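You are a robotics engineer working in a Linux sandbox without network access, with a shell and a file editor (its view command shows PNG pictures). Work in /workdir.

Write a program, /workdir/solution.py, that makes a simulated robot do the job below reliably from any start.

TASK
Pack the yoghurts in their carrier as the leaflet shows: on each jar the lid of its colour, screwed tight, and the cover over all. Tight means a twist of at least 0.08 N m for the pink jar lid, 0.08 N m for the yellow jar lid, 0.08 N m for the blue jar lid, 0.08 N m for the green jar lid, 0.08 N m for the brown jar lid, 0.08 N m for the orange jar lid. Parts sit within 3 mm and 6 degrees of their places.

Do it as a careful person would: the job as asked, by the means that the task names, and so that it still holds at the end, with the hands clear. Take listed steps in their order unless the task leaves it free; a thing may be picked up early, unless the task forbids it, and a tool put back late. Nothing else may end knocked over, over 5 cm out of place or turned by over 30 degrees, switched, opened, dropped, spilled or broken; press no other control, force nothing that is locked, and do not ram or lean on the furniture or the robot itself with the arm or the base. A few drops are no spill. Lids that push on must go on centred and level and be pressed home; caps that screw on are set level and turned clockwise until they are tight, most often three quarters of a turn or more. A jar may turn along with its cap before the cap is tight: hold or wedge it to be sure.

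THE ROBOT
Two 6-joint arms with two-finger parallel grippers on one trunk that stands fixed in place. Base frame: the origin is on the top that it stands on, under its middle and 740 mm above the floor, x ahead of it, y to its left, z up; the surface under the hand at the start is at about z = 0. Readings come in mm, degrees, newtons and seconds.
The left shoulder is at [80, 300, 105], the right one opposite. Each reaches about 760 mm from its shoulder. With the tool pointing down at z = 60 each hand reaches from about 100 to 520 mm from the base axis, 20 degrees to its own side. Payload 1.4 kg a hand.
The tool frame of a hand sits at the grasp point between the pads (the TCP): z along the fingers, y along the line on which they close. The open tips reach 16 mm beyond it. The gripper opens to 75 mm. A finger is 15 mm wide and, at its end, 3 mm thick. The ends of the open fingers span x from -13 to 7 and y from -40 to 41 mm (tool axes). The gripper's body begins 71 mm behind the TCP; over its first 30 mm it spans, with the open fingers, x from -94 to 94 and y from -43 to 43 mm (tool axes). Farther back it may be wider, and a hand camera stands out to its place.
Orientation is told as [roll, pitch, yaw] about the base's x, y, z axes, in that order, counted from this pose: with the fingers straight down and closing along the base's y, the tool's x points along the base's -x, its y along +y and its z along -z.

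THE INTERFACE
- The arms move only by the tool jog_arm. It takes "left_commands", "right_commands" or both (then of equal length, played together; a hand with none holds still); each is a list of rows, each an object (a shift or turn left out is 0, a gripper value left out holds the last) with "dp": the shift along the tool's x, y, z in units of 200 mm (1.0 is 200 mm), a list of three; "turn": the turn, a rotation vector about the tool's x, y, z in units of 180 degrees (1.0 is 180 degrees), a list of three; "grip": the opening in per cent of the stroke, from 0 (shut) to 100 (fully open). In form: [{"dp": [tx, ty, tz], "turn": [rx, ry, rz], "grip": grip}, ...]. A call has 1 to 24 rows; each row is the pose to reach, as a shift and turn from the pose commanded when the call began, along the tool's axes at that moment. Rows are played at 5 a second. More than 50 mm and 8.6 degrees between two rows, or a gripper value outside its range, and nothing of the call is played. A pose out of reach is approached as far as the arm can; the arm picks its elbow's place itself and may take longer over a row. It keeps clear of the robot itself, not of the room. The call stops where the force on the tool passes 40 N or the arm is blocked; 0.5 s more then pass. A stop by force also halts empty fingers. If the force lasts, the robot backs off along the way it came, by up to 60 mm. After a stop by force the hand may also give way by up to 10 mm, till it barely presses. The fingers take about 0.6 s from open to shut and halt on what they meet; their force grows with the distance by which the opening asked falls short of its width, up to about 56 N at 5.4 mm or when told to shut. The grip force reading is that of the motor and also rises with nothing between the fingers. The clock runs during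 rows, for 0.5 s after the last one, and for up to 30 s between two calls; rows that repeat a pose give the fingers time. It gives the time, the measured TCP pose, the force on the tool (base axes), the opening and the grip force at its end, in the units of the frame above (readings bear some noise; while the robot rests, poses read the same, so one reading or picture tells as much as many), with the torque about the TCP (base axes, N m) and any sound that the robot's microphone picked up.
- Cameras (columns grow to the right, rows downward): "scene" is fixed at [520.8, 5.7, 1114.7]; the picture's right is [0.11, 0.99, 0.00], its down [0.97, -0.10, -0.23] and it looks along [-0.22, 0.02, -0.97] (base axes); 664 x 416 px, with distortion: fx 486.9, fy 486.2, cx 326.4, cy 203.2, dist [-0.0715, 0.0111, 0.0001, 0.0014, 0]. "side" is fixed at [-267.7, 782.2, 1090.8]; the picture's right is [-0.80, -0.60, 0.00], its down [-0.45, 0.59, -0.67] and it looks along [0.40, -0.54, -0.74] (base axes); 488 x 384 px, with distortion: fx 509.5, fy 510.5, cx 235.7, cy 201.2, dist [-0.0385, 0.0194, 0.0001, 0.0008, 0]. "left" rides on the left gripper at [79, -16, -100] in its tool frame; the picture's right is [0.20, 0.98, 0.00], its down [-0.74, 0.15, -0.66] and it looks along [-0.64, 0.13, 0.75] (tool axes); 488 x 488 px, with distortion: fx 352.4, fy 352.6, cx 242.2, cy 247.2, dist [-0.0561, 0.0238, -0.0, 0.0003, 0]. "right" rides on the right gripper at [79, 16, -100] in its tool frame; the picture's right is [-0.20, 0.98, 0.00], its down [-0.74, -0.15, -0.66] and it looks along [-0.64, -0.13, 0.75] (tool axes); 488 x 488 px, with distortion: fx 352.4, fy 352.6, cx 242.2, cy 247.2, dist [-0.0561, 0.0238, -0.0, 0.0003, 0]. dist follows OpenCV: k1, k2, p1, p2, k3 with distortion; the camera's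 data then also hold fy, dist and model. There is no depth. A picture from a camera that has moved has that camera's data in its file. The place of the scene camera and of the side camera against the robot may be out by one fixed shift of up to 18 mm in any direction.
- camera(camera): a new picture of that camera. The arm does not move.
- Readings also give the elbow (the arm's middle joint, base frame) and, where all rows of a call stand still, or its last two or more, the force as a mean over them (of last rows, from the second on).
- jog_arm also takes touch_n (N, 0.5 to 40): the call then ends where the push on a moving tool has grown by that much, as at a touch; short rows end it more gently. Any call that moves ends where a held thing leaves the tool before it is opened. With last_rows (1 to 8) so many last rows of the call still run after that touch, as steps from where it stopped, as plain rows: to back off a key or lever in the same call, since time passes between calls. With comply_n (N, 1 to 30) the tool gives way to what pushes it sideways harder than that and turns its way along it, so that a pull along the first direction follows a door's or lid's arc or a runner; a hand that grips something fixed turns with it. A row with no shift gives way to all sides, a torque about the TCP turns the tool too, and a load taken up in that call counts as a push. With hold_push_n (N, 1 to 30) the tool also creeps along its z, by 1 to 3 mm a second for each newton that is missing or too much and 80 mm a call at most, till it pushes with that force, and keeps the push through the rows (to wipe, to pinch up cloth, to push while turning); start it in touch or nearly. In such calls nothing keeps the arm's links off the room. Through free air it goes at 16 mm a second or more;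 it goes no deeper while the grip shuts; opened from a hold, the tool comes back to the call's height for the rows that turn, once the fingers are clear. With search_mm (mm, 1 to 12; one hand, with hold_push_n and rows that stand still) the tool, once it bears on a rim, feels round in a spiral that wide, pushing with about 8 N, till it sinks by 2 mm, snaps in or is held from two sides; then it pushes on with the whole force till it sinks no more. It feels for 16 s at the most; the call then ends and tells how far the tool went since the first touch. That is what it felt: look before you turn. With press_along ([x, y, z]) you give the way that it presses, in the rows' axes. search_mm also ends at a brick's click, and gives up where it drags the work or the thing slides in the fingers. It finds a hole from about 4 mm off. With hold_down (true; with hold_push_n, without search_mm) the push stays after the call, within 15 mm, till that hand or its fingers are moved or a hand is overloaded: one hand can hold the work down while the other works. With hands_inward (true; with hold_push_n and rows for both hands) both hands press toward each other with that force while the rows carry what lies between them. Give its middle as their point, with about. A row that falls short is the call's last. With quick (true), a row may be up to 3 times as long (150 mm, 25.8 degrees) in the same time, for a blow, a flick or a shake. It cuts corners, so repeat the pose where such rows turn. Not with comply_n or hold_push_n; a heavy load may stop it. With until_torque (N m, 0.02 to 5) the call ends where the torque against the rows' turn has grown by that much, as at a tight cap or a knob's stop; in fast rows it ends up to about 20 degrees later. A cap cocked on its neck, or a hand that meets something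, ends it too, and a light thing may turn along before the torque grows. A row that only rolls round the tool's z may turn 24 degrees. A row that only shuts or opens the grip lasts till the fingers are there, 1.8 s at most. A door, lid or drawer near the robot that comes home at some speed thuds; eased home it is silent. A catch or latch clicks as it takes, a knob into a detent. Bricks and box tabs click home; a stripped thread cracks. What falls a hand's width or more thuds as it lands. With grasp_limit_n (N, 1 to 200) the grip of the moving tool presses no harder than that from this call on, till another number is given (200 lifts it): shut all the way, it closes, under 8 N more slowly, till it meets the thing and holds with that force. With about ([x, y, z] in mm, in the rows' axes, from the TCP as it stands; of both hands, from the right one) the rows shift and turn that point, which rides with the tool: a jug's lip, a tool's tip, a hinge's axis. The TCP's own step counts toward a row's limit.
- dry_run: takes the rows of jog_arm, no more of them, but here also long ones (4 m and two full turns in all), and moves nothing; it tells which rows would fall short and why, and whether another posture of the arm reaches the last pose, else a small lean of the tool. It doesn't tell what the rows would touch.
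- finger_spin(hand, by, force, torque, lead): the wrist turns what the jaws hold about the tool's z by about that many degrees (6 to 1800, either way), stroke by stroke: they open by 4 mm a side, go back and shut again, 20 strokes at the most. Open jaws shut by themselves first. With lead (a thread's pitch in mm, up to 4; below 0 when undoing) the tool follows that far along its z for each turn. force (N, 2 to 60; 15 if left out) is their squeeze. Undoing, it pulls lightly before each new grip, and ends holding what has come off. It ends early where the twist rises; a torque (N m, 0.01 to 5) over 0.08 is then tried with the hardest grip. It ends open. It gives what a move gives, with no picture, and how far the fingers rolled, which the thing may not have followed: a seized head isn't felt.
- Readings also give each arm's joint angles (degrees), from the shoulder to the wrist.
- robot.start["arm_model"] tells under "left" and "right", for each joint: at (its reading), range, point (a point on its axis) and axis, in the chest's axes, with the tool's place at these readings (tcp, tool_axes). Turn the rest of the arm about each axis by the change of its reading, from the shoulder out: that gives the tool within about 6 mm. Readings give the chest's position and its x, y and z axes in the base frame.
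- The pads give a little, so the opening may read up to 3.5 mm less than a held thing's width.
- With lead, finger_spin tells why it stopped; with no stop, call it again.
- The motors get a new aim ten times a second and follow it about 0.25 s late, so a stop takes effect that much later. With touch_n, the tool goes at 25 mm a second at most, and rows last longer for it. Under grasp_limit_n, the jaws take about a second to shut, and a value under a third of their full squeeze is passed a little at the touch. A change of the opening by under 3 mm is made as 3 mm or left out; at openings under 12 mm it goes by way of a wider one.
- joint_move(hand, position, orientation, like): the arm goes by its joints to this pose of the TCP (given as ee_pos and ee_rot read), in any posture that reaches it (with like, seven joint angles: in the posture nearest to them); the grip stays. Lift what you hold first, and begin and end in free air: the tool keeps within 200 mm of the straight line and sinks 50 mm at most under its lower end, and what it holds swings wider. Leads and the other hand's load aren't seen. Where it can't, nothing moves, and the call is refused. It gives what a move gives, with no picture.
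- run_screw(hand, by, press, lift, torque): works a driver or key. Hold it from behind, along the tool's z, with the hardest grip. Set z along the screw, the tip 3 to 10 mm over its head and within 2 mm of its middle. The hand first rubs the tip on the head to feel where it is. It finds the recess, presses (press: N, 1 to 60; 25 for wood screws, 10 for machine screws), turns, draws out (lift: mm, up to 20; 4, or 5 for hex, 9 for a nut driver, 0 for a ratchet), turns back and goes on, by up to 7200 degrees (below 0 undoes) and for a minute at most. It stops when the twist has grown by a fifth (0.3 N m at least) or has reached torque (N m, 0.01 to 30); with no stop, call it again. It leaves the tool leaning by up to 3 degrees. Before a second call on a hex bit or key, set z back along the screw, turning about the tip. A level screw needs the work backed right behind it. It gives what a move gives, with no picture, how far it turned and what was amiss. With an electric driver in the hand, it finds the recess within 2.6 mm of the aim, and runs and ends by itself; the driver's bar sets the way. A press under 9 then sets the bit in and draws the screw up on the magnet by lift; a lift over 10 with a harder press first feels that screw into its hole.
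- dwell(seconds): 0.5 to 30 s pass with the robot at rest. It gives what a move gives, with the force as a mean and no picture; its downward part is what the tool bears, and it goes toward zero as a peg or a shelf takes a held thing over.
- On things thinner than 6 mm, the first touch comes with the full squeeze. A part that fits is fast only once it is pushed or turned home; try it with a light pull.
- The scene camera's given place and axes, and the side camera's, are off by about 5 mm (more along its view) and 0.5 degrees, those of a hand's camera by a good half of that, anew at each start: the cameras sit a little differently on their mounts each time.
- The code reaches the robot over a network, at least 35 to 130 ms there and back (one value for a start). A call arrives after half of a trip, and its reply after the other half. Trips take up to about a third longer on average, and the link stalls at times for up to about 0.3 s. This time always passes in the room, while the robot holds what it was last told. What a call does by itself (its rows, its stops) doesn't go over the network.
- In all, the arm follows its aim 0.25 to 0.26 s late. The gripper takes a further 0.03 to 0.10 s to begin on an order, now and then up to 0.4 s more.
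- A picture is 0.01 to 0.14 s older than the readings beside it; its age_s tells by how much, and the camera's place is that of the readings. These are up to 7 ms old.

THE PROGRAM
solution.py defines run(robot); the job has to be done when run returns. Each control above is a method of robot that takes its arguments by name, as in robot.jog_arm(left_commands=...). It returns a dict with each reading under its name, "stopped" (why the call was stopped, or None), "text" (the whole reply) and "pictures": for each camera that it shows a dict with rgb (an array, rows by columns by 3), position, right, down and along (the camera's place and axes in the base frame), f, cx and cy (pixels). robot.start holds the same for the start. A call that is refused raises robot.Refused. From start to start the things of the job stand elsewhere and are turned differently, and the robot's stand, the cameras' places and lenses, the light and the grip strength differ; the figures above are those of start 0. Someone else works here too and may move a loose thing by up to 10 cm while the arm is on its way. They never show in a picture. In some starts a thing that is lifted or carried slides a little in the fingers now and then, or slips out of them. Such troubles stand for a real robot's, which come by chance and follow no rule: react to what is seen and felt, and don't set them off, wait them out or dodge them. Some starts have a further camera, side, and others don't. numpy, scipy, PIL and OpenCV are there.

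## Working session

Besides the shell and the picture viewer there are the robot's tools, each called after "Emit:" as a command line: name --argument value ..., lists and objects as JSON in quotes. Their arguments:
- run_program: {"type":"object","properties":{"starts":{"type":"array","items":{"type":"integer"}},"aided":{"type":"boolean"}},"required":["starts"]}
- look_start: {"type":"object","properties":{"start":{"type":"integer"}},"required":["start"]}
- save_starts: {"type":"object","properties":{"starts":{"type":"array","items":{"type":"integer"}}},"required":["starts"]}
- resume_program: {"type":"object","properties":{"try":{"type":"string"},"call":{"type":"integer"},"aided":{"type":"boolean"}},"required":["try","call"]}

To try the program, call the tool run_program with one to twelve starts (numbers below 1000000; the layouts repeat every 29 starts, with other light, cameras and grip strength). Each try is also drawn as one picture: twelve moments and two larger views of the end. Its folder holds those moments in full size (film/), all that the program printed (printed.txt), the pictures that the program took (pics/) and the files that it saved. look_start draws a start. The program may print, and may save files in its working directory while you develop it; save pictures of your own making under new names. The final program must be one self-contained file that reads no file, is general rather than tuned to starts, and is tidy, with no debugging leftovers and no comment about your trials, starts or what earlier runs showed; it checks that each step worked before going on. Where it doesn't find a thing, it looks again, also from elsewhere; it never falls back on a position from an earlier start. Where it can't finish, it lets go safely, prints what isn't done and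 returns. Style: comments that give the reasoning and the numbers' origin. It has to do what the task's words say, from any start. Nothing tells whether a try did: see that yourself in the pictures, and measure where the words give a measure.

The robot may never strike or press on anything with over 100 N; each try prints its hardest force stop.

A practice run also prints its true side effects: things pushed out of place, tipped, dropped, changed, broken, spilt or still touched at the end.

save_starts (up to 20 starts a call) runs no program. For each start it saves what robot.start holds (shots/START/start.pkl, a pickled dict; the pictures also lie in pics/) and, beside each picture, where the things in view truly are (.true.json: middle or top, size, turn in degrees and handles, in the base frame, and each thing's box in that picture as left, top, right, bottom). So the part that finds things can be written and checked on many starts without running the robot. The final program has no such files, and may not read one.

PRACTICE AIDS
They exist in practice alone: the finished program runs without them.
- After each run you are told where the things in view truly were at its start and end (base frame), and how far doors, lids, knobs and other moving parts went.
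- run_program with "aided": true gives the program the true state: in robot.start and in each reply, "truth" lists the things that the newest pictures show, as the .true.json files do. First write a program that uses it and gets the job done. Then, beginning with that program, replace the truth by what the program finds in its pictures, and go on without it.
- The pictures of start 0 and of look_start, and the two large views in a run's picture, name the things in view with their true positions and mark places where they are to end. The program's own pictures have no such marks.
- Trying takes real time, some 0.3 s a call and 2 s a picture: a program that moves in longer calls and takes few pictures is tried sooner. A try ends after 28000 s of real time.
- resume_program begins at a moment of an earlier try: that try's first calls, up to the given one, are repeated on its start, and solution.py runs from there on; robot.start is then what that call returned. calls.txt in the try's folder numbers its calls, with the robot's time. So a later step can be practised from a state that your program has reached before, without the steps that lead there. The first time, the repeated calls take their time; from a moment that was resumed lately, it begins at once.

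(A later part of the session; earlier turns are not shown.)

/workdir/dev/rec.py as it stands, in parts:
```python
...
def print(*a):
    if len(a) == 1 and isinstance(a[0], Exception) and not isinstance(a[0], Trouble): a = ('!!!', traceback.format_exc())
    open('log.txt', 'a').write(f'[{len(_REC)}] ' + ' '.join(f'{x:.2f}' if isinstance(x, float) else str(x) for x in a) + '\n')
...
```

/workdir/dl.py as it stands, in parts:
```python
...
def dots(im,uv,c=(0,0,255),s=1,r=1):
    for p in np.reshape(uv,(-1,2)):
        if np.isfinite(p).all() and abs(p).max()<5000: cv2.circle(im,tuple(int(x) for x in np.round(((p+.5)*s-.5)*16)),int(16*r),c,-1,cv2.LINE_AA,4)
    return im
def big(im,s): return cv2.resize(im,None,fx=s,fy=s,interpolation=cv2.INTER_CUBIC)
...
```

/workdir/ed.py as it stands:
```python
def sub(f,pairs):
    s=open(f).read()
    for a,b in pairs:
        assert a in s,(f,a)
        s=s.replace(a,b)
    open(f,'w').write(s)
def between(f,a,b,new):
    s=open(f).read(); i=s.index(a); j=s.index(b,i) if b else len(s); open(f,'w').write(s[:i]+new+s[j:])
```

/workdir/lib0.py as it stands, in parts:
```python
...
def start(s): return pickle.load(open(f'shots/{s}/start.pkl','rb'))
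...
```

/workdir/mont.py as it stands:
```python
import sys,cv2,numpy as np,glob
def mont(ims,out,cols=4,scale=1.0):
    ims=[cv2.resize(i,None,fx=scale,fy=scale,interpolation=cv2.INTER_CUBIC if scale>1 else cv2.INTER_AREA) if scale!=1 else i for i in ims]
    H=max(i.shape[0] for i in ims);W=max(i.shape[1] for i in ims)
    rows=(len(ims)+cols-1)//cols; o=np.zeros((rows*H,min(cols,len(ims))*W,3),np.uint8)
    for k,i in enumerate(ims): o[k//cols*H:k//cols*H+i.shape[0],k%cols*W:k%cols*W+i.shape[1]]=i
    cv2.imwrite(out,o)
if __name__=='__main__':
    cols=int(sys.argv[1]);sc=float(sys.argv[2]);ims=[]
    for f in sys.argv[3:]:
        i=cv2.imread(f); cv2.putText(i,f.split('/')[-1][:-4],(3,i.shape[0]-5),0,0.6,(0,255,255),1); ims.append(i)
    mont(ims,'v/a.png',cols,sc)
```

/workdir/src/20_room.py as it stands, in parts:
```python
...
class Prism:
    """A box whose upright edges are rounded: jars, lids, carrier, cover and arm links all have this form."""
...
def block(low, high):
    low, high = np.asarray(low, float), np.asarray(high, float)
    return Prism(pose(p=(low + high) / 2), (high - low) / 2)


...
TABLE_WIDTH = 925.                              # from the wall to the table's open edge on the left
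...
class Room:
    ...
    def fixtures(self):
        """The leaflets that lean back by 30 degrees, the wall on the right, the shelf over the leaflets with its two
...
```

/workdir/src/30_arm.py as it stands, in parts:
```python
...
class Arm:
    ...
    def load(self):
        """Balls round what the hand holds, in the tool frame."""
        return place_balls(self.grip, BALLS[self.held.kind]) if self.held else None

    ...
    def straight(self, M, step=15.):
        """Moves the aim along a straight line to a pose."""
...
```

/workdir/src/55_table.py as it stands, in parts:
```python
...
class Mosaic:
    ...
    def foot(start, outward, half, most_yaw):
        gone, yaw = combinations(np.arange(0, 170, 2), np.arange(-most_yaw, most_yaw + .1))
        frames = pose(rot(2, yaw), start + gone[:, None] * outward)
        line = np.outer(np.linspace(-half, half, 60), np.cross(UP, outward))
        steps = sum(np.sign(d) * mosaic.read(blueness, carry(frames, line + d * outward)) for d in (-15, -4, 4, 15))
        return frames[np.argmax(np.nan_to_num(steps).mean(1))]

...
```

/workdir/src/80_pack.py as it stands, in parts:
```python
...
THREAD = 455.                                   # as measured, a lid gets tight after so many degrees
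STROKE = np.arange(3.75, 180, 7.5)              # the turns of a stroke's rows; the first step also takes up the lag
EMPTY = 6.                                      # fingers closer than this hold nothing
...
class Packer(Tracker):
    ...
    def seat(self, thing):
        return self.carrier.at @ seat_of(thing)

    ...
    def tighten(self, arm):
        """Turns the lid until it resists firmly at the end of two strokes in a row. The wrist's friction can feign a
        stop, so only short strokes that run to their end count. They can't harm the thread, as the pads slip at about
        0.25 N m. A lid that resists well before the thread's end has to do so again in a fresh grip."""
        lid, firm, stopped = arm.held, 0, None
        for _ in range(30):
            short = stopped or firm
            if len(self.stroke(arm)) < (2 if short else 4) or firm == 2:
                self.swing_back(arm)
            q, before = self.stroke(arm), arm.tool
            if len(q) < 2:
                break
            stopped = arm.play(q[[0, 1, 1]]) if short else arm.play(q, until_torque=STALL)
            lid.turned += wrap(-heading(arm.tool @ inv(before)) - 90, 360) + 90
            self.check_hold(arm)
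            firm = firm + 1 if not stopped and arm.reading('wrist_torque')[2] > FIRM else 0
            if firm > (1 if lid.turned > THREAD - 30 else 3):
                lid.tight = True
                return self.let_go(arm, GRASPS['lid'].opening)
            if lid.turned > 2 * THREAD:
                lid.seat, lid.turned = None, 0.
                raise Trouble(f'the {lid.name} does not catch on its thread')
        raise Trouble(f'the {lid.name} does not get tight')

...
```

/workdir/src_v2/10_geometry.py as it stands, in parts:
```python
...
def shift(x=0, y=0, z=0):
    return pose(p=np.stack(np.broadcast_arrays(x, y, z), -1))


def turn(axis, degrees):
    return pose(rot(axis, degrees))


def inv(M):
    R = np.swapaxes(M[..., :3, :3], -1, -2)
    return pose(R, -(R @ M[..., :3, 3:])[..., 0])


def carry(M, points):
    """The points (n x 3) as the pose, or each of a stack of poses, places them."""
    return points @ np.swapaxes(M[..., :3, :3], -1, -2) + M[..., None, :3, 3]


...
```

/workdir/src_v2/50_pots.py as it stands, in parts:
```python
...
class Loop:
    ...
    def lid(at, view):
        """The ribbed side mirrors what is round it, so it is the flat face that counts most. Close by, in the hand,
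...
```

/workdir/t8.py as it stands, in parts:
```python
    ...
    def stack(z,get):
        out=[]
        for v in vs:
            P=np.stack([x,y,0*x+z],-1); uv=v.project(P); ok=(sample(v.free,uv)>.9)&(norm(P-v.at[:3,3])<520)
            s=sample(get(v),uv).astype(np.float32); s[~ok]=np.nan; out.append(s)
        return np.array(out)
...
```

View /workdir/m227.png

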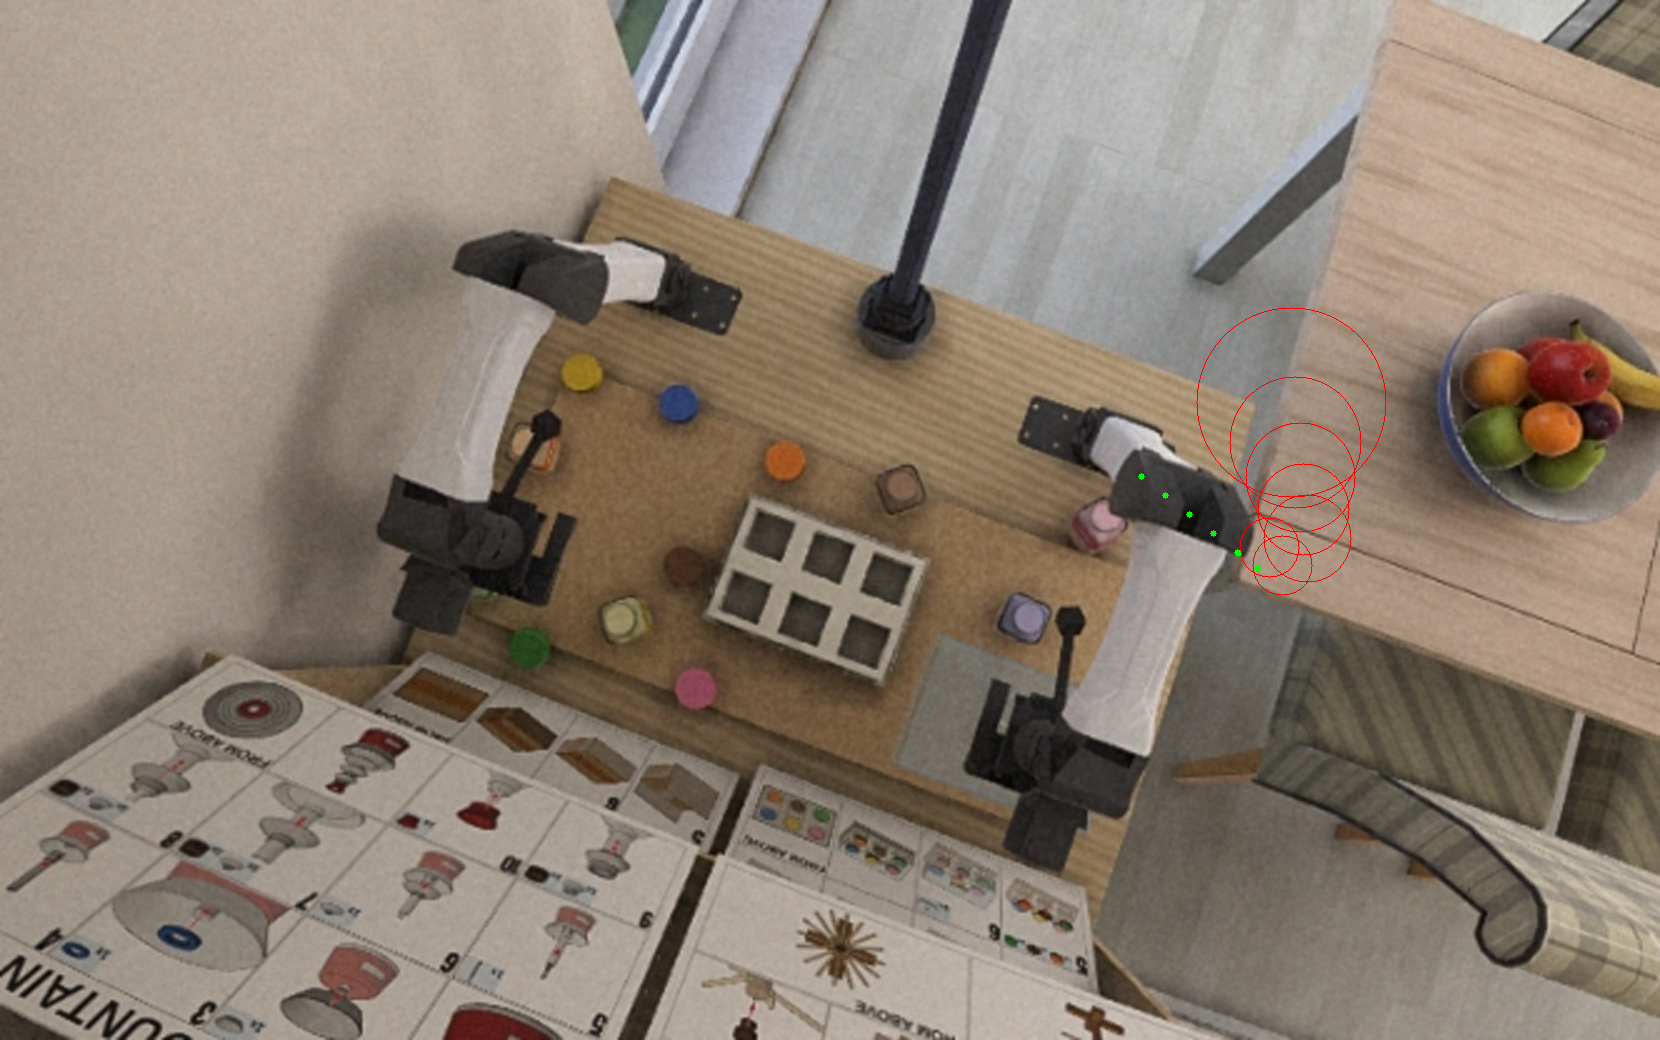

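View /workdir/m228.png

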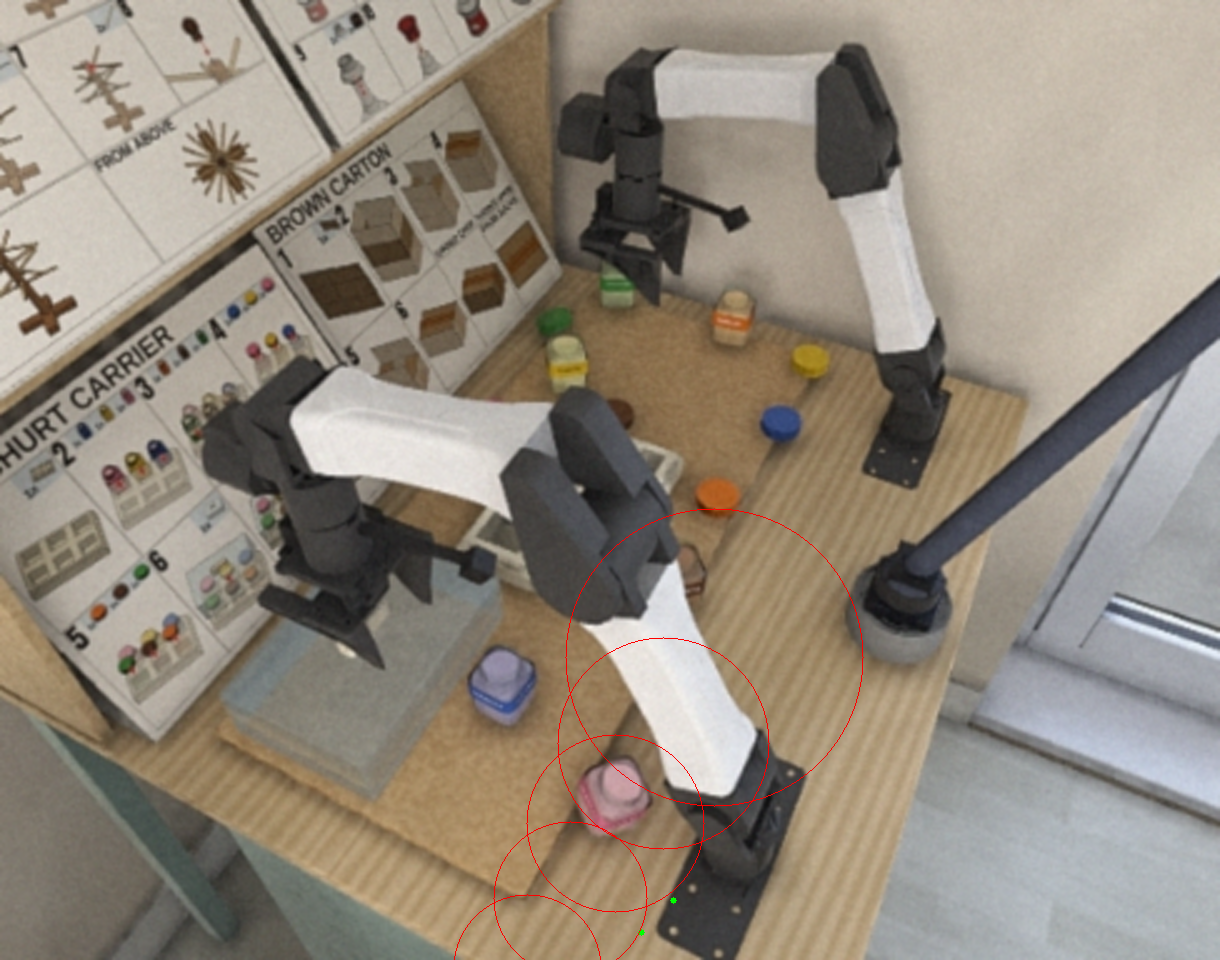

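```bash
cd /workdir && cat > c8.py <<'E'
from dl import *
import json
ims=[]
for n in (29,7,9,23,6,1):
    q=pickle.load(open(f'shots/{n}/start.pkl','rb'))['pictures']['scene']
    T={t['name']:t for t in json.load(open(f'shots/{n}/pics/000_scene.true.json'))} if 1 else 0
    S=2; im=big(np.ascontiguousarray(q['rgb'][...,::-1]),S)
    def pr(P):
        d=np.asarray(P,float)-q['position']; z=d@np.array(q['along']); x=d@np.array(q['right'])/z; y=d@np.array(q['down'])/z; r2=x*x+y*y
        k=1+q['dist'][0]*r2+q['dist'][1]*r2*r2
        return np.stack([q['cx']+q['f']*x*k,q['cy']+q['f']*y*k],-1)
    L=T['yoghurt leaflet']; F=shift(*L['centre'][:2])@turn(2,L['yaw']+90)
    print(n,L['centre'],L['yaw'],T.get('jar board',{}).get('centre'))
    t=np.linspace(0,1,40)[:,None]
    for z,col in (30,(0,0,255)),:
        c=np.array([-530,245,z]); 
        dots(im,pr(carry(F,np.r_[c+t*[-400,0,0],c+t*[0,400,0]])),col,S)
    c=np.array([-730,228,0]); dots(im,pr(carry(F,c+t*[700,0,0])),(0,255,0),S)
    ims.append(im[:,500:])
mont(ims,'m229.png',3)
E
python3 c8.py
```

```text
Traceback (most recent call last):
  File "/workdir/c8.py", line 6, in <module>
    T={t['name']:t for t in json.load(open(f'shots/{n}/pics/000_scene.true.json'))} if 1 else 0
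       ~^^^^^^^^
TypeError: string indices must be integers, not 'str'
```

View /workdir/m229.png

```text
The path /workdir/m229.png does not exist. Please provide a valid path.
```

```bash
cd /workdir && head -c 400 shots/29/pics/000_scene.true.json; sed -i "s/for t in json.load(open(f'shots\/{n}\/pics\/000_scene.true.json'))}/for t in (lambda j:[v for v in j.values() if isinstance(v,list) and v and isinstance(v[0],dict)][0])(json.load(open(f'shots\/{n}\/pics\/000_scene.true.json')))}/" c8.py; python3 c8.py
```

```text
{"time_s": 0.0, "things": [{"name": "yoghurt carrier", "centre": [362.0, 26.0, 30.0], "size": [236.0, 164.0, 36.0], "yaw": -90.0, "tilt": 0, "foot_top_z": [12.0, 48.0], "box": [281, 197, 372, 275]}, {"name": "pink yoghurt jar", "centre": [169.0, 322.0, 43.0], "size": [50.0, 50.0, 75.0], "yaw": 52.0, "tilt": 14, "foot_top_z": [-2.0, 87.0], "box": [426, 199, 452, 222]}, {"name": "yellow yoghurt jar"29 [682.0, 246.0, 133.0] -90.0 [372.0, 26.0, 6.0]
7 [689.0, 248.0, 133.0] -91.0 [347.0, 48.0, 6.0]
9 [701.0, 244.0, 133.0] -90.0 [392.0, 45.0, 6.0]
23 [651.0, 194.0, 133.0] -90.0 None
6 [676.0, 252.0, 133.0] -90.0 [357.0, 38.0, 6.0]
1 [715.0, 245.0, 133.0] -90.0 [372.0, 26.0, 6.0]
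```

View /workdir/m229.png

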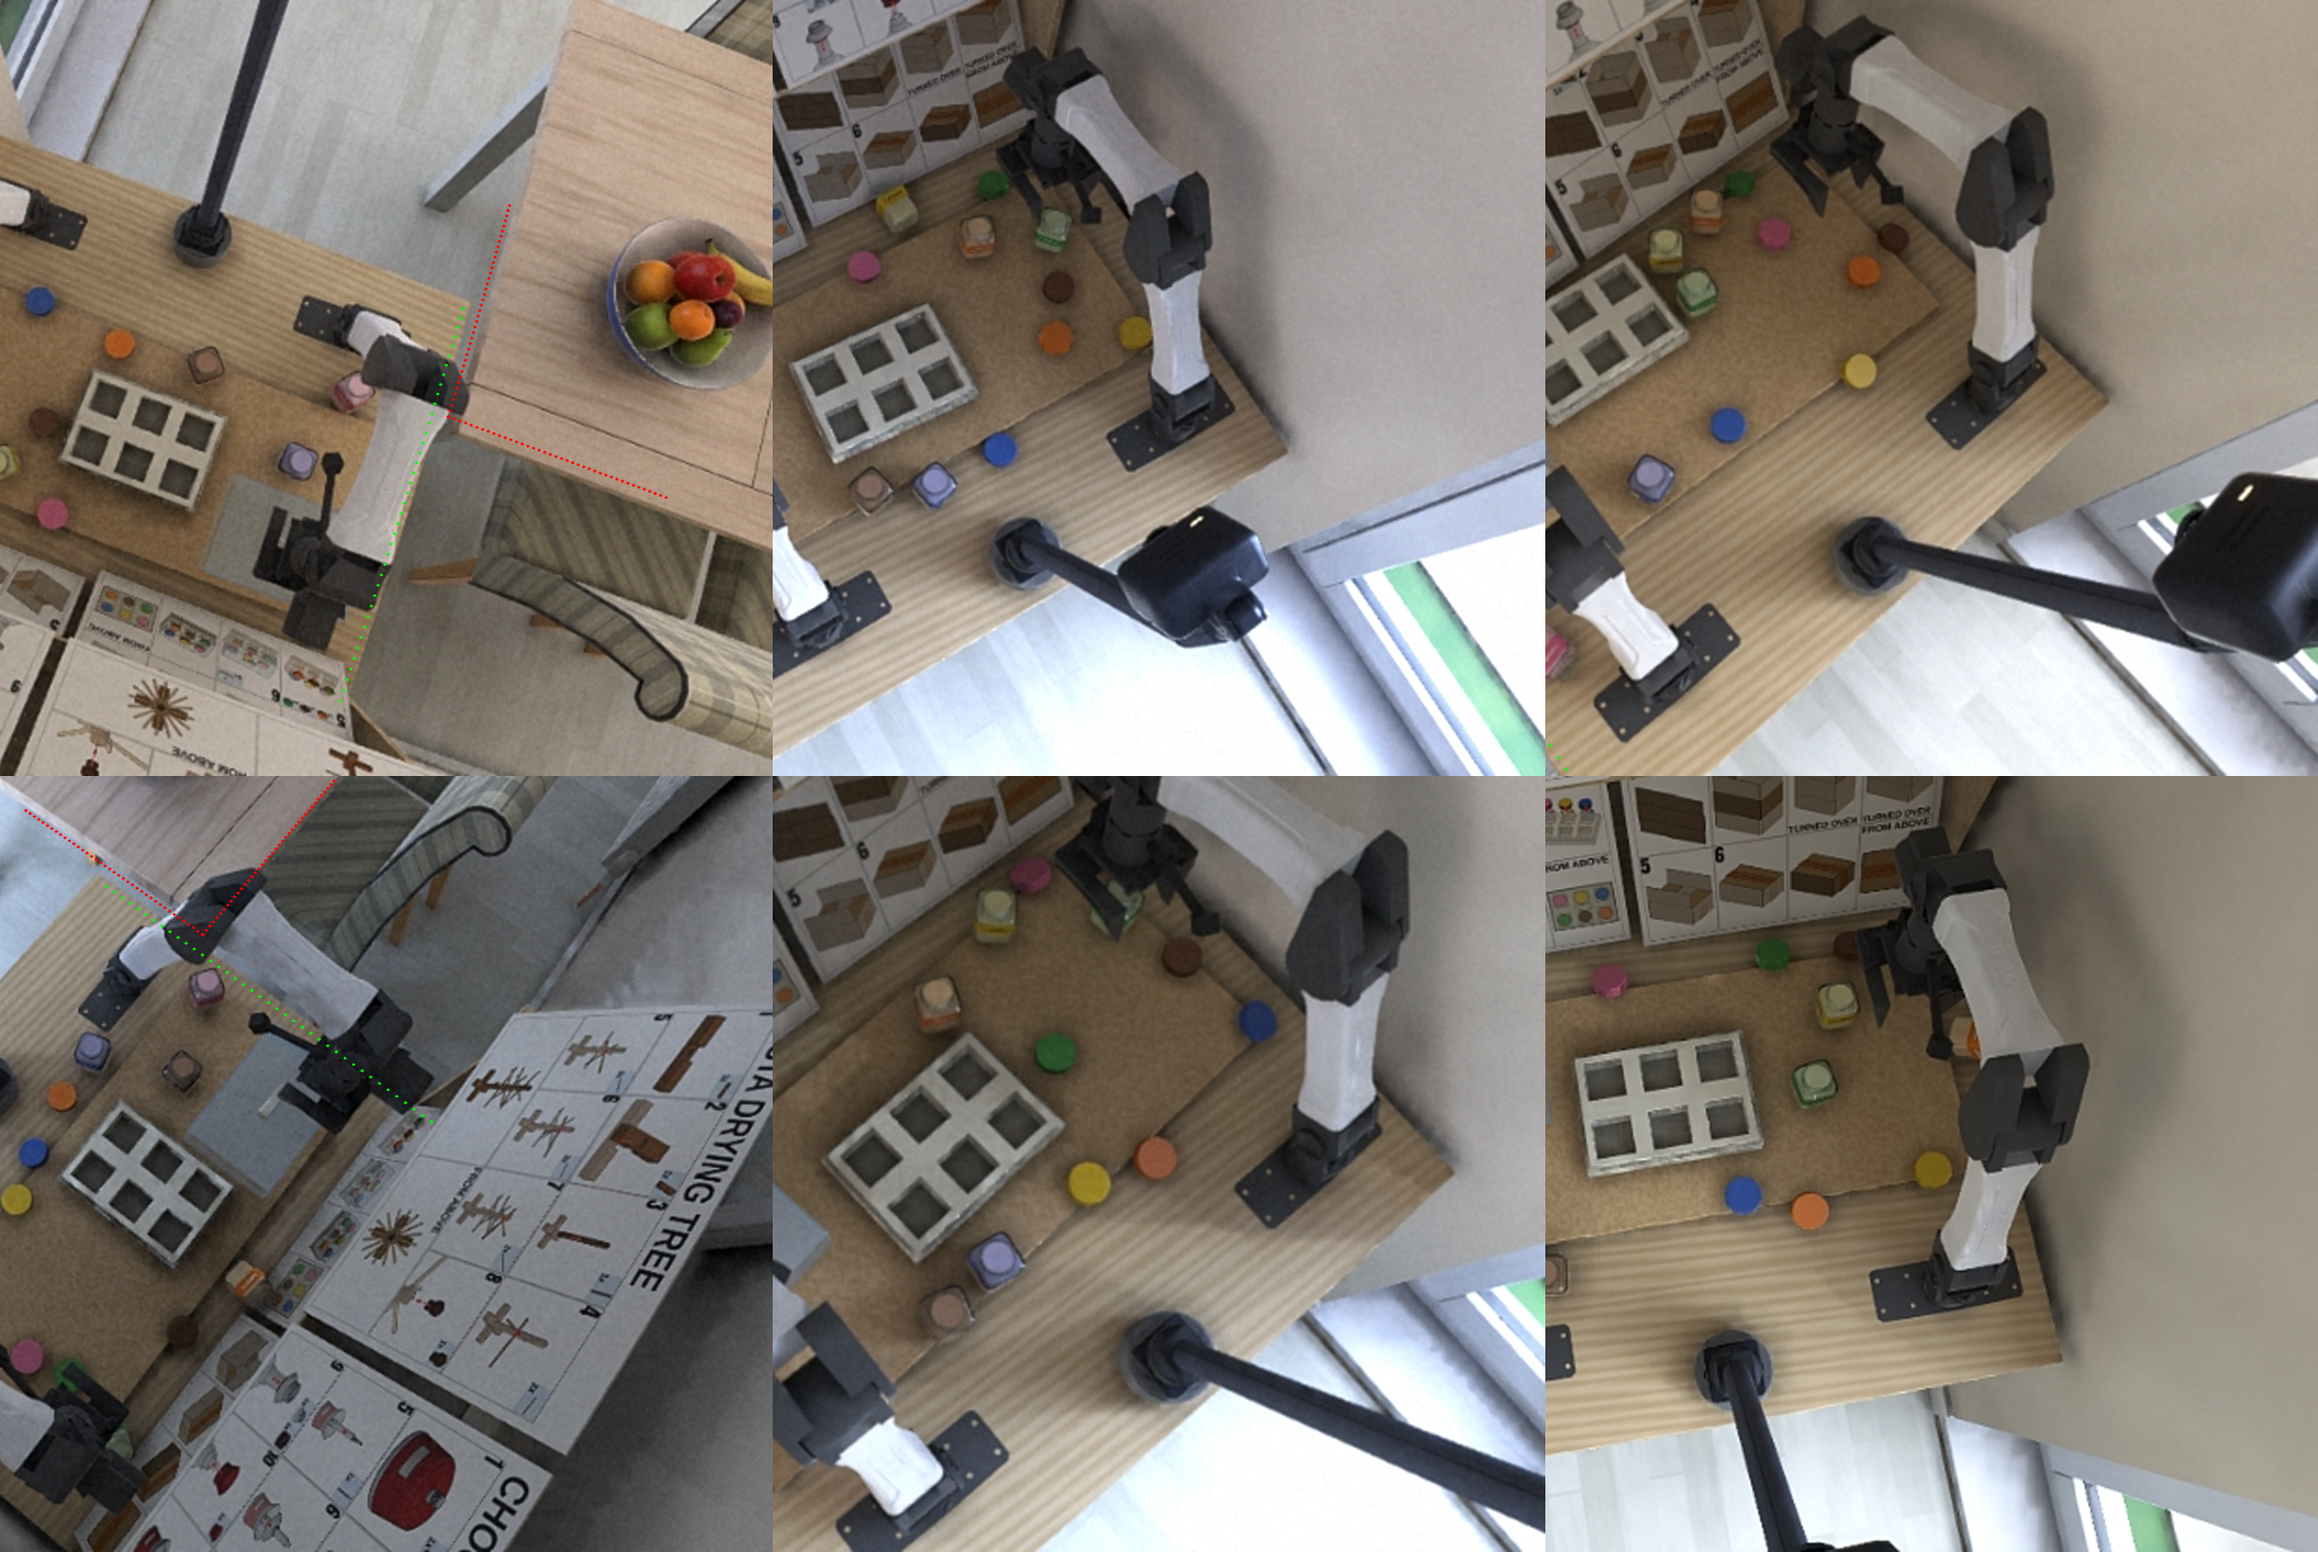

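```bash
cd /workdir && cat > e2.py <<'E'
from ed import *
between('src/20_room.py','    def fixtures(self):','    def on_table','''    def fixtures(self):
        """The leaflets that lean back by 30 degrees, the wall on the right, the shelf over the leaflets with its two
        side panels, and on the left a higher table with a fruit bowl and a chair, as measured in pictures."""
        leaflets = [Prism(foot @ turn(1, 30) @ shift(100, 0, 150), (100, 260, 250)) for foot in self.leaflets]
        front, right = min(foot[0, 3] for foot in self.leaflets), self.wall[1, 3]
        left = right + TABLE_WIDTH
        return leaflets + [Prism(self.wall @ shift(0, -300, 500), (900, 300, 900)),
                           block((front - 10, -900, 370), (1200, 900, 900)),
                           block((front + 10, -900, 0), (1200, right + 50, 400)),
                           block((front + 10, left - 30, 0), (1200, 900, 400)),
                           block((-900, left + 10, 0), (200, 1500, 50)),
                           block((-900, left + 120, 0), (60, 1500, 1500)),
                           block((60, left + 260, 0), (1200, 1500, 1500))]

''')
E
python3 e2.py; grep -h "stroke\|pack ->.*\|pack ====.*lid" runs/021_start30/log.txt | cut -c1-150 | sed -n '7,75p'; cat b35.py
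```

```text
[264] pack ==== pink lid real 718 cpu 72 mem 300
[287]    stroke 15 turned 108.44 before 0.00  h 5.67 [0.1, 0.03, 0.06] w 47.50
[292]    stroke 20 turned 145.75 before 108.44  h 5.37 [0.08, -0.05, 0.04] w 47.50
[297]    stroke 20 turned 145.75 before 254.19  h 1.88 [0.01, 0.02, 0.03] w 47.80
[302]    stroke 15 turned 54.50 before 399.94 stopped in row 9 ( h 2.02 [0.01, 0.04, 0.01] w 47.50
[303]    stroke 3 turned 9.20 before 454.44  h 1.80 [-0.12, 0.0, 0.34] w 47.30
[304]    stroke 3 turned 9.14 before 463.64  h 1.52 [-0.06, 0.01, 0.45] w 47.50
[305]    stroke 2 turned -0.03 before 472.78  h 1.52 [-0.04, 0.08, 0.02] w 47.50
[307] pack -> True true off seat [0. 0. 0.] yaw 16 tilt 0
[307] pack ==== yellow lid real 832 cpu 77 mem 300
[350]    stroke 13 turned 93.08 before 0.00  h 3.36 [0.07, -0.05, 0.09] w 47.80
[356]    stroke 13 turned 92.83 before 93.08  h 2.49 [-0.09, 0.01, 0.05] w 47.50
[361]    stroke 13 turned 92.94 before 185.91  h -0.61 [0.0, 0.0, 0.09] w 47.50
[367]    stroke 13 turned 92.98 before 278.85  h 1.35 [0.0, -0.04, 0.03] w 47.50
[372]    stroke 14 turned 82.97 before 371.83 stopped in row 13  h -1.13 [-0.03, -0.03, -0.02] w 47.50
[373]    stroke 3 turned 9.06 before 454.80  h -1.53 [0.0, -0.02, 0.33] w 47.50
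[374]    stroke 3 turned 8.99 before 463.86  h -1.34 [-0.18, 0.0, 0.32] w 47.80
[375]    stroke 2 turned -0.20 before 472.85  h -1.04 [-0.04, 0.02, 0.01] w 47.80
[377] pack -> True true off seat [0. 0. 0.] yaw 25 tilt 0
[377] pack ==== blue lid real 1004 cpu 88 mem 300
[402]    stroke 16 turned 115.88 before 0.00  h 2.82 [0.05, -0.03, 0.06] w 47.50
[407]    stroke 19 turned 138.24 before 115.88  h -0.01 [0.01, -0.02, 0.06] w 47.80
[412]    stroke 19 turned 138.31 before 254.12  h -2.73 [0.04, -0.01, 0.07] w 47.50
[417]    stroke 16 turned 60.74 before 392.43 stopped in row 10  h -2.04 [-0.04, 0.02, -0.02] w 47.30
[418]    stroke 3 turned 8.98 before 453.17  h -2.54 [0.03, 0.05, 0.46] w 47.50
[419]    stroke 3 turned 8.71 before 462.15  h -2.46 [0.1, 0.03, 0.49] w 47.80
[420]    stroke 2 turned -0.24 before 470.86  h -2.17 [0.06, 0.05, 0.12] w 47.80
[422] pack -> True true off seat [ 0. -0.  0.] yaw 37 tilt 0
[422] pack ==== green lid real 1137 cpu 96 mem 300
[445]    stroke 18 turned 130.61 before 0.00  h 4.14 [0.03, -0.03, 0.05] w 47.80
[450]    stroke 18 turned 130.72 before 130.61  h 3.62 [-0.04, 0.01, 0.08] w 47.50
[455]    stroke 18 turned 131.05 before 261.34  h 3.66 [-0.01, -0.01, 0.08] w 47.50
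[460]    stroke 16 turned 64.61 before 392.38 stopped in row 10  h 1.70 [-0.02, 0.08, -0.04] w 47.50
[461]    stroke 3 turned 8.55 before 456.99  h 1.04 [-0.04, -0.04, 0.39] w 47.50
[462]    stroke 3 turned 8.98 before 465.54  h 1.29 [-0.11, -0.13, 0.31] w 47.80
[463]    stroke 2 turned -0.27 before 474.53  h 1.58 [-0.11, 0.03, 0.06] w 47.80
[465] pack -> True true off seat [0. 0. 0.] yaw -35 tilt 0
[465] pack ==== brown lid real 1261 cpu 101 mem 300
[516]    stroke 15 turned 108.55 before 0.00  h 3.37 [-0.03, -0.02, 0.03] w 47.50
[521]    stroke 19 turned 138.48 before 108.55  h 2.44 [0.02, 0.02, 0.05] w 47.50
[526]    stroke 19 turned 138.38 before 247.03  h 1.57 [-0.03, 0.03, 0.07] w 47.80
[531]    stroke 18 turned 69.06 before 385.41 stopped in row 11  h 0.67 [0.0, 0.0, -0.04] w 47.50
[532]    stroke 3 turned 9.48 before 454.47  h 0.52 [0.02, 0.04, 0.24] w 47.30
[533]    stroke 3 turned 9.29 before 463.94  h 0.51 [-0.08, -0.02, 0.25] w 47.00
[534]    stroke 2 turned -0.20 before 473.23  h 0.81 [0.0, 0.02, 0.03] w 47.00
[536] pack -> True true off seat [-0.  0.  0.] yaw -27 tilt 0
[536] pack ==== orange lid real 1446 cpu 115 mem 300
[559]    stroke 17 turned 123.50 before 0.00  h 5.50 [-0.1, 0.02, 0.04] w 47.50
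[564]    stroke 19 turned 138.68 before 123.50  h 5.09 [-0.03, 0.01, 0.02] w 47.50
[569]    stroke 19 turned 138.51 before 262.19  h 1.48 [-0.03, -0.04, 0.07] w 47.80
[574]    stroke 15 turned 52.99 before 400.69 stopped in row 9 ( h 1.55 [-0.01, 0.0, -0.06] w 47.50
[575]    stroke 3 turned 8.70 before 453.69  h 1.18 [-0.01, -0.01, 0.39] w 47.50
[576]    stroke 3 turned 9.27 before 462.38  h 1.05 [-0.1, 0.03, 0.39] w 47.80
[577]    stroke 2 turned 0.00 before 471.65  h 1.54 [-0.01, 0.04, 0.12] w 47.80
[579] pack -> True true off seat [ 0. -0.  0.] yaw 35 tilt 0
[609] pack -> True true off seat [ 1. -0.  0.] yaw 0 tilt 0
from dl import *
for d in sorted(glob.glob('runs/019_*')):
    rec=load_rec(d+'/rec.pkl'); T={}
    for e in rec:
        for t in (e.get('reply') or {}).get('truth') or []: T[t['name']]=t
    c=T['yoghurt carrier']; print(d,c['yaw'],[round(wrap(t['yaw']-c['yaw'],90)) for n,t in T.items() if n.endswith('yoghurt jar')])
```

```bash
cd /workdir && cat > e3.py <<'E'
from ed import *
sub('src/80_pack.py',[('''                lid.tight = True
                return self.let_go''','''                lid.tight, seat = True, self.seat(lid)
                arm.straight(seat @ turn(2, POCKET_PLAY) @ inv(seat) @ arm.tool)        # squares the jar again
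                return self.let_go'''),
('''STROKE = np.arange''','''POCKET_PLAY = 4.5                               # and its jar then turns along by so many, until the pocket stops it
STROKE = np.arange''')])
E
python3 e3.py; cat src/50_pots.py
```

```text
# ---------------------------------------------------------------- seeing lids and jars
# A lid is seen by its colour. The glass of a jar hardly shows, so a jar is seen by its label band. Both are a loop
# round their z axis, the lid's closed by two faces.

BAND_Z = 5.2                                    # the band's middle lies this far above the jar's


def matt(cosine):
    """1 where a lid's flat face shows its colour, 0 where it is seen at such a slant that it only gleams."""
    return np.clip((abs(cosine) - .25) / .15, 0, 1)


class Loop:
    def __init__(self, half, corner, half_height, closed):
        self.half_height = half_height
        flat, arc = 2 * (half - corner), np.pi / 2 * corner
        quarter, gone = combinations(range(4), (np.arange(14) + .5) / 14 * (flat + arc))
        self.normals = rot(2, 90 * quarter + np.degrees(np.maximum(gone - flat, 0) / corner))[..., 0]
        sides = rot(2, 90 * quarter)
        self.ring = flat / 2 * sides[..., 0] + (np.minimum(gone, flat) - flat / 2)[:, None] * sides[..., 1]
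        self.ring += corner * self.normals
        # The skin: points, and their normals made as long as the area that each stands for. The rows miss the text.
        area = (flat + arc) / 7 * half_height / 2
        skin = [(self.ring[k % 2::2] + z * half_height * UP, area * self.normals[k % 2::2])
                for k, z in enumerate((-.8, -.4, .4, .8))]
        for end in (UP, -UP) if closed else ():
            skin.append((half * sunflower(50) + half_height * end, np.tile(np.pi * half ** 2 / 50 * end, (50, 1))))
        self.points, self.areas = (np.concatenate(part) for part in zip(*skin))

    def overlap(self, poses, view, colour):
        """For each pose the area (mm2) that would show in the view, and how much of that has the colour."""
        way = unit(carry(inv(poses), view.at[None, :3, 3]) - self.points)
        pixels = view.project(carry(poses, self.points))
        shown = np.maximum((way * self.areas).sum(-1), 0) * sample(view.free, pixels)
        shown *= np.where(self.areas[:, 2] == 0, 1, matt(way[..., 2]))
        return shown.sum(-1), (shown * sample(view.colour(colour), pixels)).sum(-1)

    def rim(self, end, at, view, least):
        """The part of the upper (end 1) or lower rim where the side faces the camera."""
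        ring = self.ring + end * self.half_height * UP
        keep = facing(at, view, ring, self.normals) > least
        return ring[keep], np.cross(self.normals[keep], UP), np.tile(-end * UP, (keep.sum(), 1))

    def flanks(self, at, view):
        """The two lines at which the side turns away from the camera."""
        side = facing(at, view, self.ring, self.normals)
        k = np.flatnonzero((side > 0) != (np.roll(side, 1) > 0))
        k = np.repeat(k - (abs(side[k - 1]) < abs(side[k])), 4)
        heights = np.resize([-.75, -.45, .45, .75], len(k)) * self.half_height
        return self.ring[k] + np.outer(heights, UP), np.tile(UP, (len(k), 1)), -self.normals[k]


def sunflower(count):
    """Points spread evenly over the unit disc."""
    k = np.arange(count) + .5
    return rot(2, 137.5 * k)[..., 0] * np.sqrt(k / count)[:, None]


LID, BAND = Loop(23.7, 23.7, 7.7, True), Loop(25., 10., 10.4, False)      # as fitted to pictures
LOOPS = {'lid': LID, 'jar': BAND}
SIDES = {'lid': Loop(23.75, 23.75, 7.9, False), 'jar': BAND}                # for held things; a lid's face may gleam


def loop_outline(kind, colour, held=False):
    def band(at, view):
        return [Edges(*part, view.colour(colour), .06, sharp=True)
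                for part in (BAND.rim(1, at, view, .2), BAND.rim(-1, at, view, .2), BAND.flanks(at, view))]

    def lid(at, view):
        """The ribbed side mirrors what is round it, so it is the flat face that counts most. Close by, in the hand,
        the flanks tell the distance."""
        loop, cosine = (SIDES if held else LOOPS)['lid'], facing(at, view, np.zeros(3), UP)[0]
        end, image = np.copysign(1, cosine), view.colour(colour)
        ring = loop.ring + end * loop.half_height * UP
        far = facing(at, view, ring, loop.normals) <= .1
        face = image if matt(cosine) > .7 else view.free
        if held:
            face = view.likeness(view.project(carry(at, ring * (.4, .4, 1))))
        return [Edges(ring[far], np.cross(loop.normals[far], UP), -loop.normals[far], face, .06, sharp=True),
                Edges(*loop.rim(end, at, view, .1), image, .06, sharp=True),
                Edges(*loop.rim(-end, at, view, .1), image, .06, .5, sharp=True),
                Edges(*loop.flanks(at, view), image, .06, .7 if held else .5, sharp=not held)]

    return lid if kind == 'lid' else band


def colour_round(places, view, colour):
    """The area (mm2) of this colour that shows within 42 mm of each place, and the share of that disc in sight."""
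    way = unit(places - view.at[:3, 3])
    across = unit(np.cross(way, view.at[:3, 0]))
    disc = 42 * sunflower(160)
    pixels = view.project(places[:, None] + disc[:, :1] * across[:, None] + disc[:, 1:2] * np.cross(way, across)[:, None])
    free = sample(view.free, pixels)
    return np.pi * 42 ** 2 * (free * sample(view.colour(colour), pixels)).mean(1), free.mean(1)


def patches(view, colour):
    """The rays through the middles of the patches of a colour that are large enough for a lid or a band."""
    mask = cv2.morphologyEx((view.colour(colour) * view.free > .5).astype(np.uint8), cv2.MORPH_OPEN, np.ones((3, 3)))
    _, _, stats, middles = cv2.connectedComponentsWithStats(mask)
    if len(middles) < 2:
        return np.zeros((0, 3))
    distance = norm(view.on_level(middles[1:], 30) - view.at[:3, 3])
    large = (stats[1:, cv2.CC_STAT_AREA] * (distance / view.focal[0]) ** 2 > 130) & (distance < 650)
    return unit(view.rays(middles[1:]))[large]


def sharpness(view, places):
    return np.minimum(1, 300 / norm(places - view.at[:3, 3])) ** 2


def colour_places(views, colour, room, known):
    """Yields places on the table where the views show this colour, the most agreed on first.

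    Each patch is put at the height at which most other views have a patch too. That weeds out the leaflets'
    pictures. Patches in line with a yielded place, or with one of the known things (which may grow), are spent."""
    found = [(k, ray) for k, view in enumerate(views) for ray in patches(view, colour) if ray[2] < -.2]
    if not found:
        return
    owner, rays = (np.array(part) for part in zip(*found))
    eyes, z = np.array([views[k].at[:3, 3] for k in owner]), np.arange(10., 200, 10)
    places = eyes[:, None] + rays[:, None] * ((z - eyes[:, 2:]) / rays[:, 2:])[..., None]
    votes = np.tile(-abs(z - 35) / 400, (len(rays), 1))
    for k, view in enumerate(views):
        off_ray = norm(np.cross(places[:, :, None] - view.at[:3, 3], rays[owner == k])).min(-1, initial=1e3)
        hit = np.exp(-.5 * (off_ray / 14) ** 2)
        votes += sharpness(view, places[:, 3:4]) * (hit - .3 * (1 - hit) * sample(view.free, view.project(places)))
    places, votes = places[np.arange(len(rays)), votes.argmax(1)], votes.max(1)
    votes[~room.on_table(places) | (places[:, 2] > 115)] = 0
    for _ in range(5):
        for thing in known():
            votes[norm(np.cross(thing.at[:3, 3] - eyes, rays)) < 38] = 0
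        if votes.max() <= .1:
            return
        place = places[np.argmax(votes)]
        yield place
        votes[norm(np.cross(place - eyes, rays)) < 28] = 0


def agreement(kind, colour, at, views):
    """How well a loop at this pose and the colour near it cover each other, from 0 to 1, and the area (mm2) that
    this rests on."""
    both = either = 0
    for view in views:
        shown, coloured = LOOPS[kind].overlap(at, view, colour)
        weight = sharpness(view, at[:3, 3])
        both += 2 * weight * coloured
        either += weight * (shown + colour_round(at[None, :3, 3], view, colour)[0][0])
    return both / max(either, 1), either / 2


def search_loop(kind, colour, place, views):
    """The loop's pose near a place, by breeding poses: those that cover most colour and least else live on."""
    random = np.random.default_rng(0)

    def jiggled(poses, mm, degrees):
        turns = Rotation.from_rotvec(random.normal(0, degrees, (len(poses), 3)), degrees=True).as_matrix()
        return poses @ pose(turns, random.normal(0, mm, (len(poses), 3)))

    poses = np.r_[jiggled(np.tile(pose(p=place), (150, 1, 1)), 7, 10) @ turn(2, random.uniform(0, 90, 150)),
                  jiggled(np.tile(pose(p=place), (450 if kind == 'jar' else 50, 1, 1)), 7, 90)]
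    for size in 1, .8, .6, .5, .4, .3, .2, .15:
        gain = 0
        for view in views:
            shown, coloured = LOOPS[kind].overlap(poses, view, colour)
            nearer = norm(place - view.at[:3, 3]) / norm(poses[:, :3, 3] - view.at[:3, 3])
            gain += sharpness(view, place) * nearer ** 2 * (coloured - .5 * shown)
        best = poses[np.argsort(-gain)[:int(6 + 24 * size)]]
        poses = np.r_[best, jiggled(np.resize(best, (180, 4, 4)), 5 * size, 14 * size)]
    return best[0]


def best_views(views, place, colour, count=6):
    """The views that show a place best, the very best last."""
    worth = []
    for view in views:
        area, share = colour_round(place[None], view, colour)
        worth.append(share[0] ** 2 * np.clip(area[0] / 600, .2, 1) * (300 / norm(place - view.at[:3, 3])) ** 2)
    return [views[k] for k in np.argsort(worth)[-count:] if worth[k] > .03]


YOGHURT_TINTS = {'pink': (.18, .06), 'yellow': (.05, -.27), 'blue': (.04, .15),
                 'green': (-.04, -.23), 'brown': (.2, -.18), 'orange': (.17, -.25)}


def mouth_up(colour, band, views):
    """How much more the pictures look as if the jar's mouth lay along the band's +z than along its -z.

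    On one side of the band there is yoghurt. On the other there is the neck, whose glass makes things greener."""
    body = np.array(combinations((-18, -6, 6, 18), (-18, -6, 6, 18), (-20, -26, -32, -36))).T
    neck = 12 * sunflower(20) + 28 * UP
    evidence = 0
    for view, end in itertools.product(views, (1, -1)):
        pixels = view.project(carry(band, np.r_[body, neck] * end))
        counts = sample(view.free, pixels) * (1 - sample(view.colour(colour), pixels))
        tints = sample(view.tint, pixels)
        unlike = np.minimum(norm(tints - YOGHURT_TINTS[colour]), .2)
        unlike[len(body):] = np.clip(tints[len(body):].sum(1) / 2, -.15, .05)
        evidence -= end * np.average(unlike, weights=counts + 1e-6) * sharpness(view, band[:3, 3])
    return evidence / len(views)


def fit_lid(colour, guess, views):
    """An outline alone leaves a lid's tilt open, so the fit starts from several and the best supported one wins."""
    place = pose(p=guess[:3, 3])
    starts = [place, guess] + [place @ turn(2, way) @ turn(0, 22) for way in range(0, 360, 60)]
    fits = [snap(at, views, loop_outline('lid', colour), (4, 3, 2, 1, 1)) for at in starts]
    at, support = max(fits, key=lambda fit: 2 * fit[1][:, 0].sum() - fit[1][:, 1].sum())
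    return (at if at[2, 2] > 0 else at @ turn(0, 180)), support


def fit_jar(colour, band, views):
    """The jar's pose from a guess at its band's, with the mouth taken to be the higher end."""
    band, support = snap(band, views, loop_outline('jar', colour), (4, 3, 2, 1, 1))
    at = band @ shift(z=-BAND_Z)
    return (at if at[2, 2] > 0 else upended(at)), support


def upended(at):
    """The other pose of a jar that has its band in the same place."""
    return at @ shift(z=2 * BAND_Z) @ turn(0, 180)


def loop_pose(thing, at):
    return at @ shift(z=BAND_Z) if thing.kind == 'jar' else at


def merit(thing, at, support, views):
    """From 0 to 1; true fits reach 0.4 to 0.9, and a lid's shape on a jar or a jar's on a lid mostly under 0.3."""
    cover, area = agreement(thing.kind, thing.colour, loop_pose(thing, at), views)
    on_steps, seen = support.sum(0)
    return cover * on_steps / (seen + 15) * area / (area + 150) * (-5 < at[2, 3] < 140)


def find_pot(thing, place, views):
    """The merit and the pose of a lid or jar near a place."""
    chosen = best_views(views, place, thing.colour)
    guess = search_loop(thing.kind, thing.colour, place, chosen) if chosen else None
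    if guess is None or agreement(thing.kind, thing.colour, guess, chosen)[0] < .45:
        return 0, None
    chosen = best_views(views, guess[:3, 3], thing.colour)
    at, support = (fit_lid if thing.kind == 'lid' else fit_jar)(thing.colour, guess, chosen)
    return merit(thing, at, support, chosen), at


def outline_of(thing, held=False):
    """The outline of a lid, a jar or the cover, in the thing's own frame."""
    if thing.kind == 'cover':
        return cover_outline
    outline = loop_outline(thing.kind, thing.colour, held)
    return lambda at, view: moved_edges(outline, at, loop_pose(thing, pose()), view)


def moved_edges(outline, at, within, view):
    """The edges of a shape that sits within another one."""
    parts = outline(at @ within, view)
    for edges in parts:
        edges.points = carry(within, edges.points)
        edges.along, edges.inward = edges.along @ within[:3, :3].T, edges.inward @ within[:3, :3].T
    return parts


def refit(thing, at, views, prior=None, prisms=(), reaches=(8, 6, 5, 4, 3, 2, 1, 1), held=False):
    """Refines a pose that is nearly right. Also gives the share of the outline that the last view bears out."""
    at, support = snap(at, views, outline_of(thing, held), reaches, prior, prisms)
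    return at, support[-1, 0] / (support[-1, 1] + 6)
```

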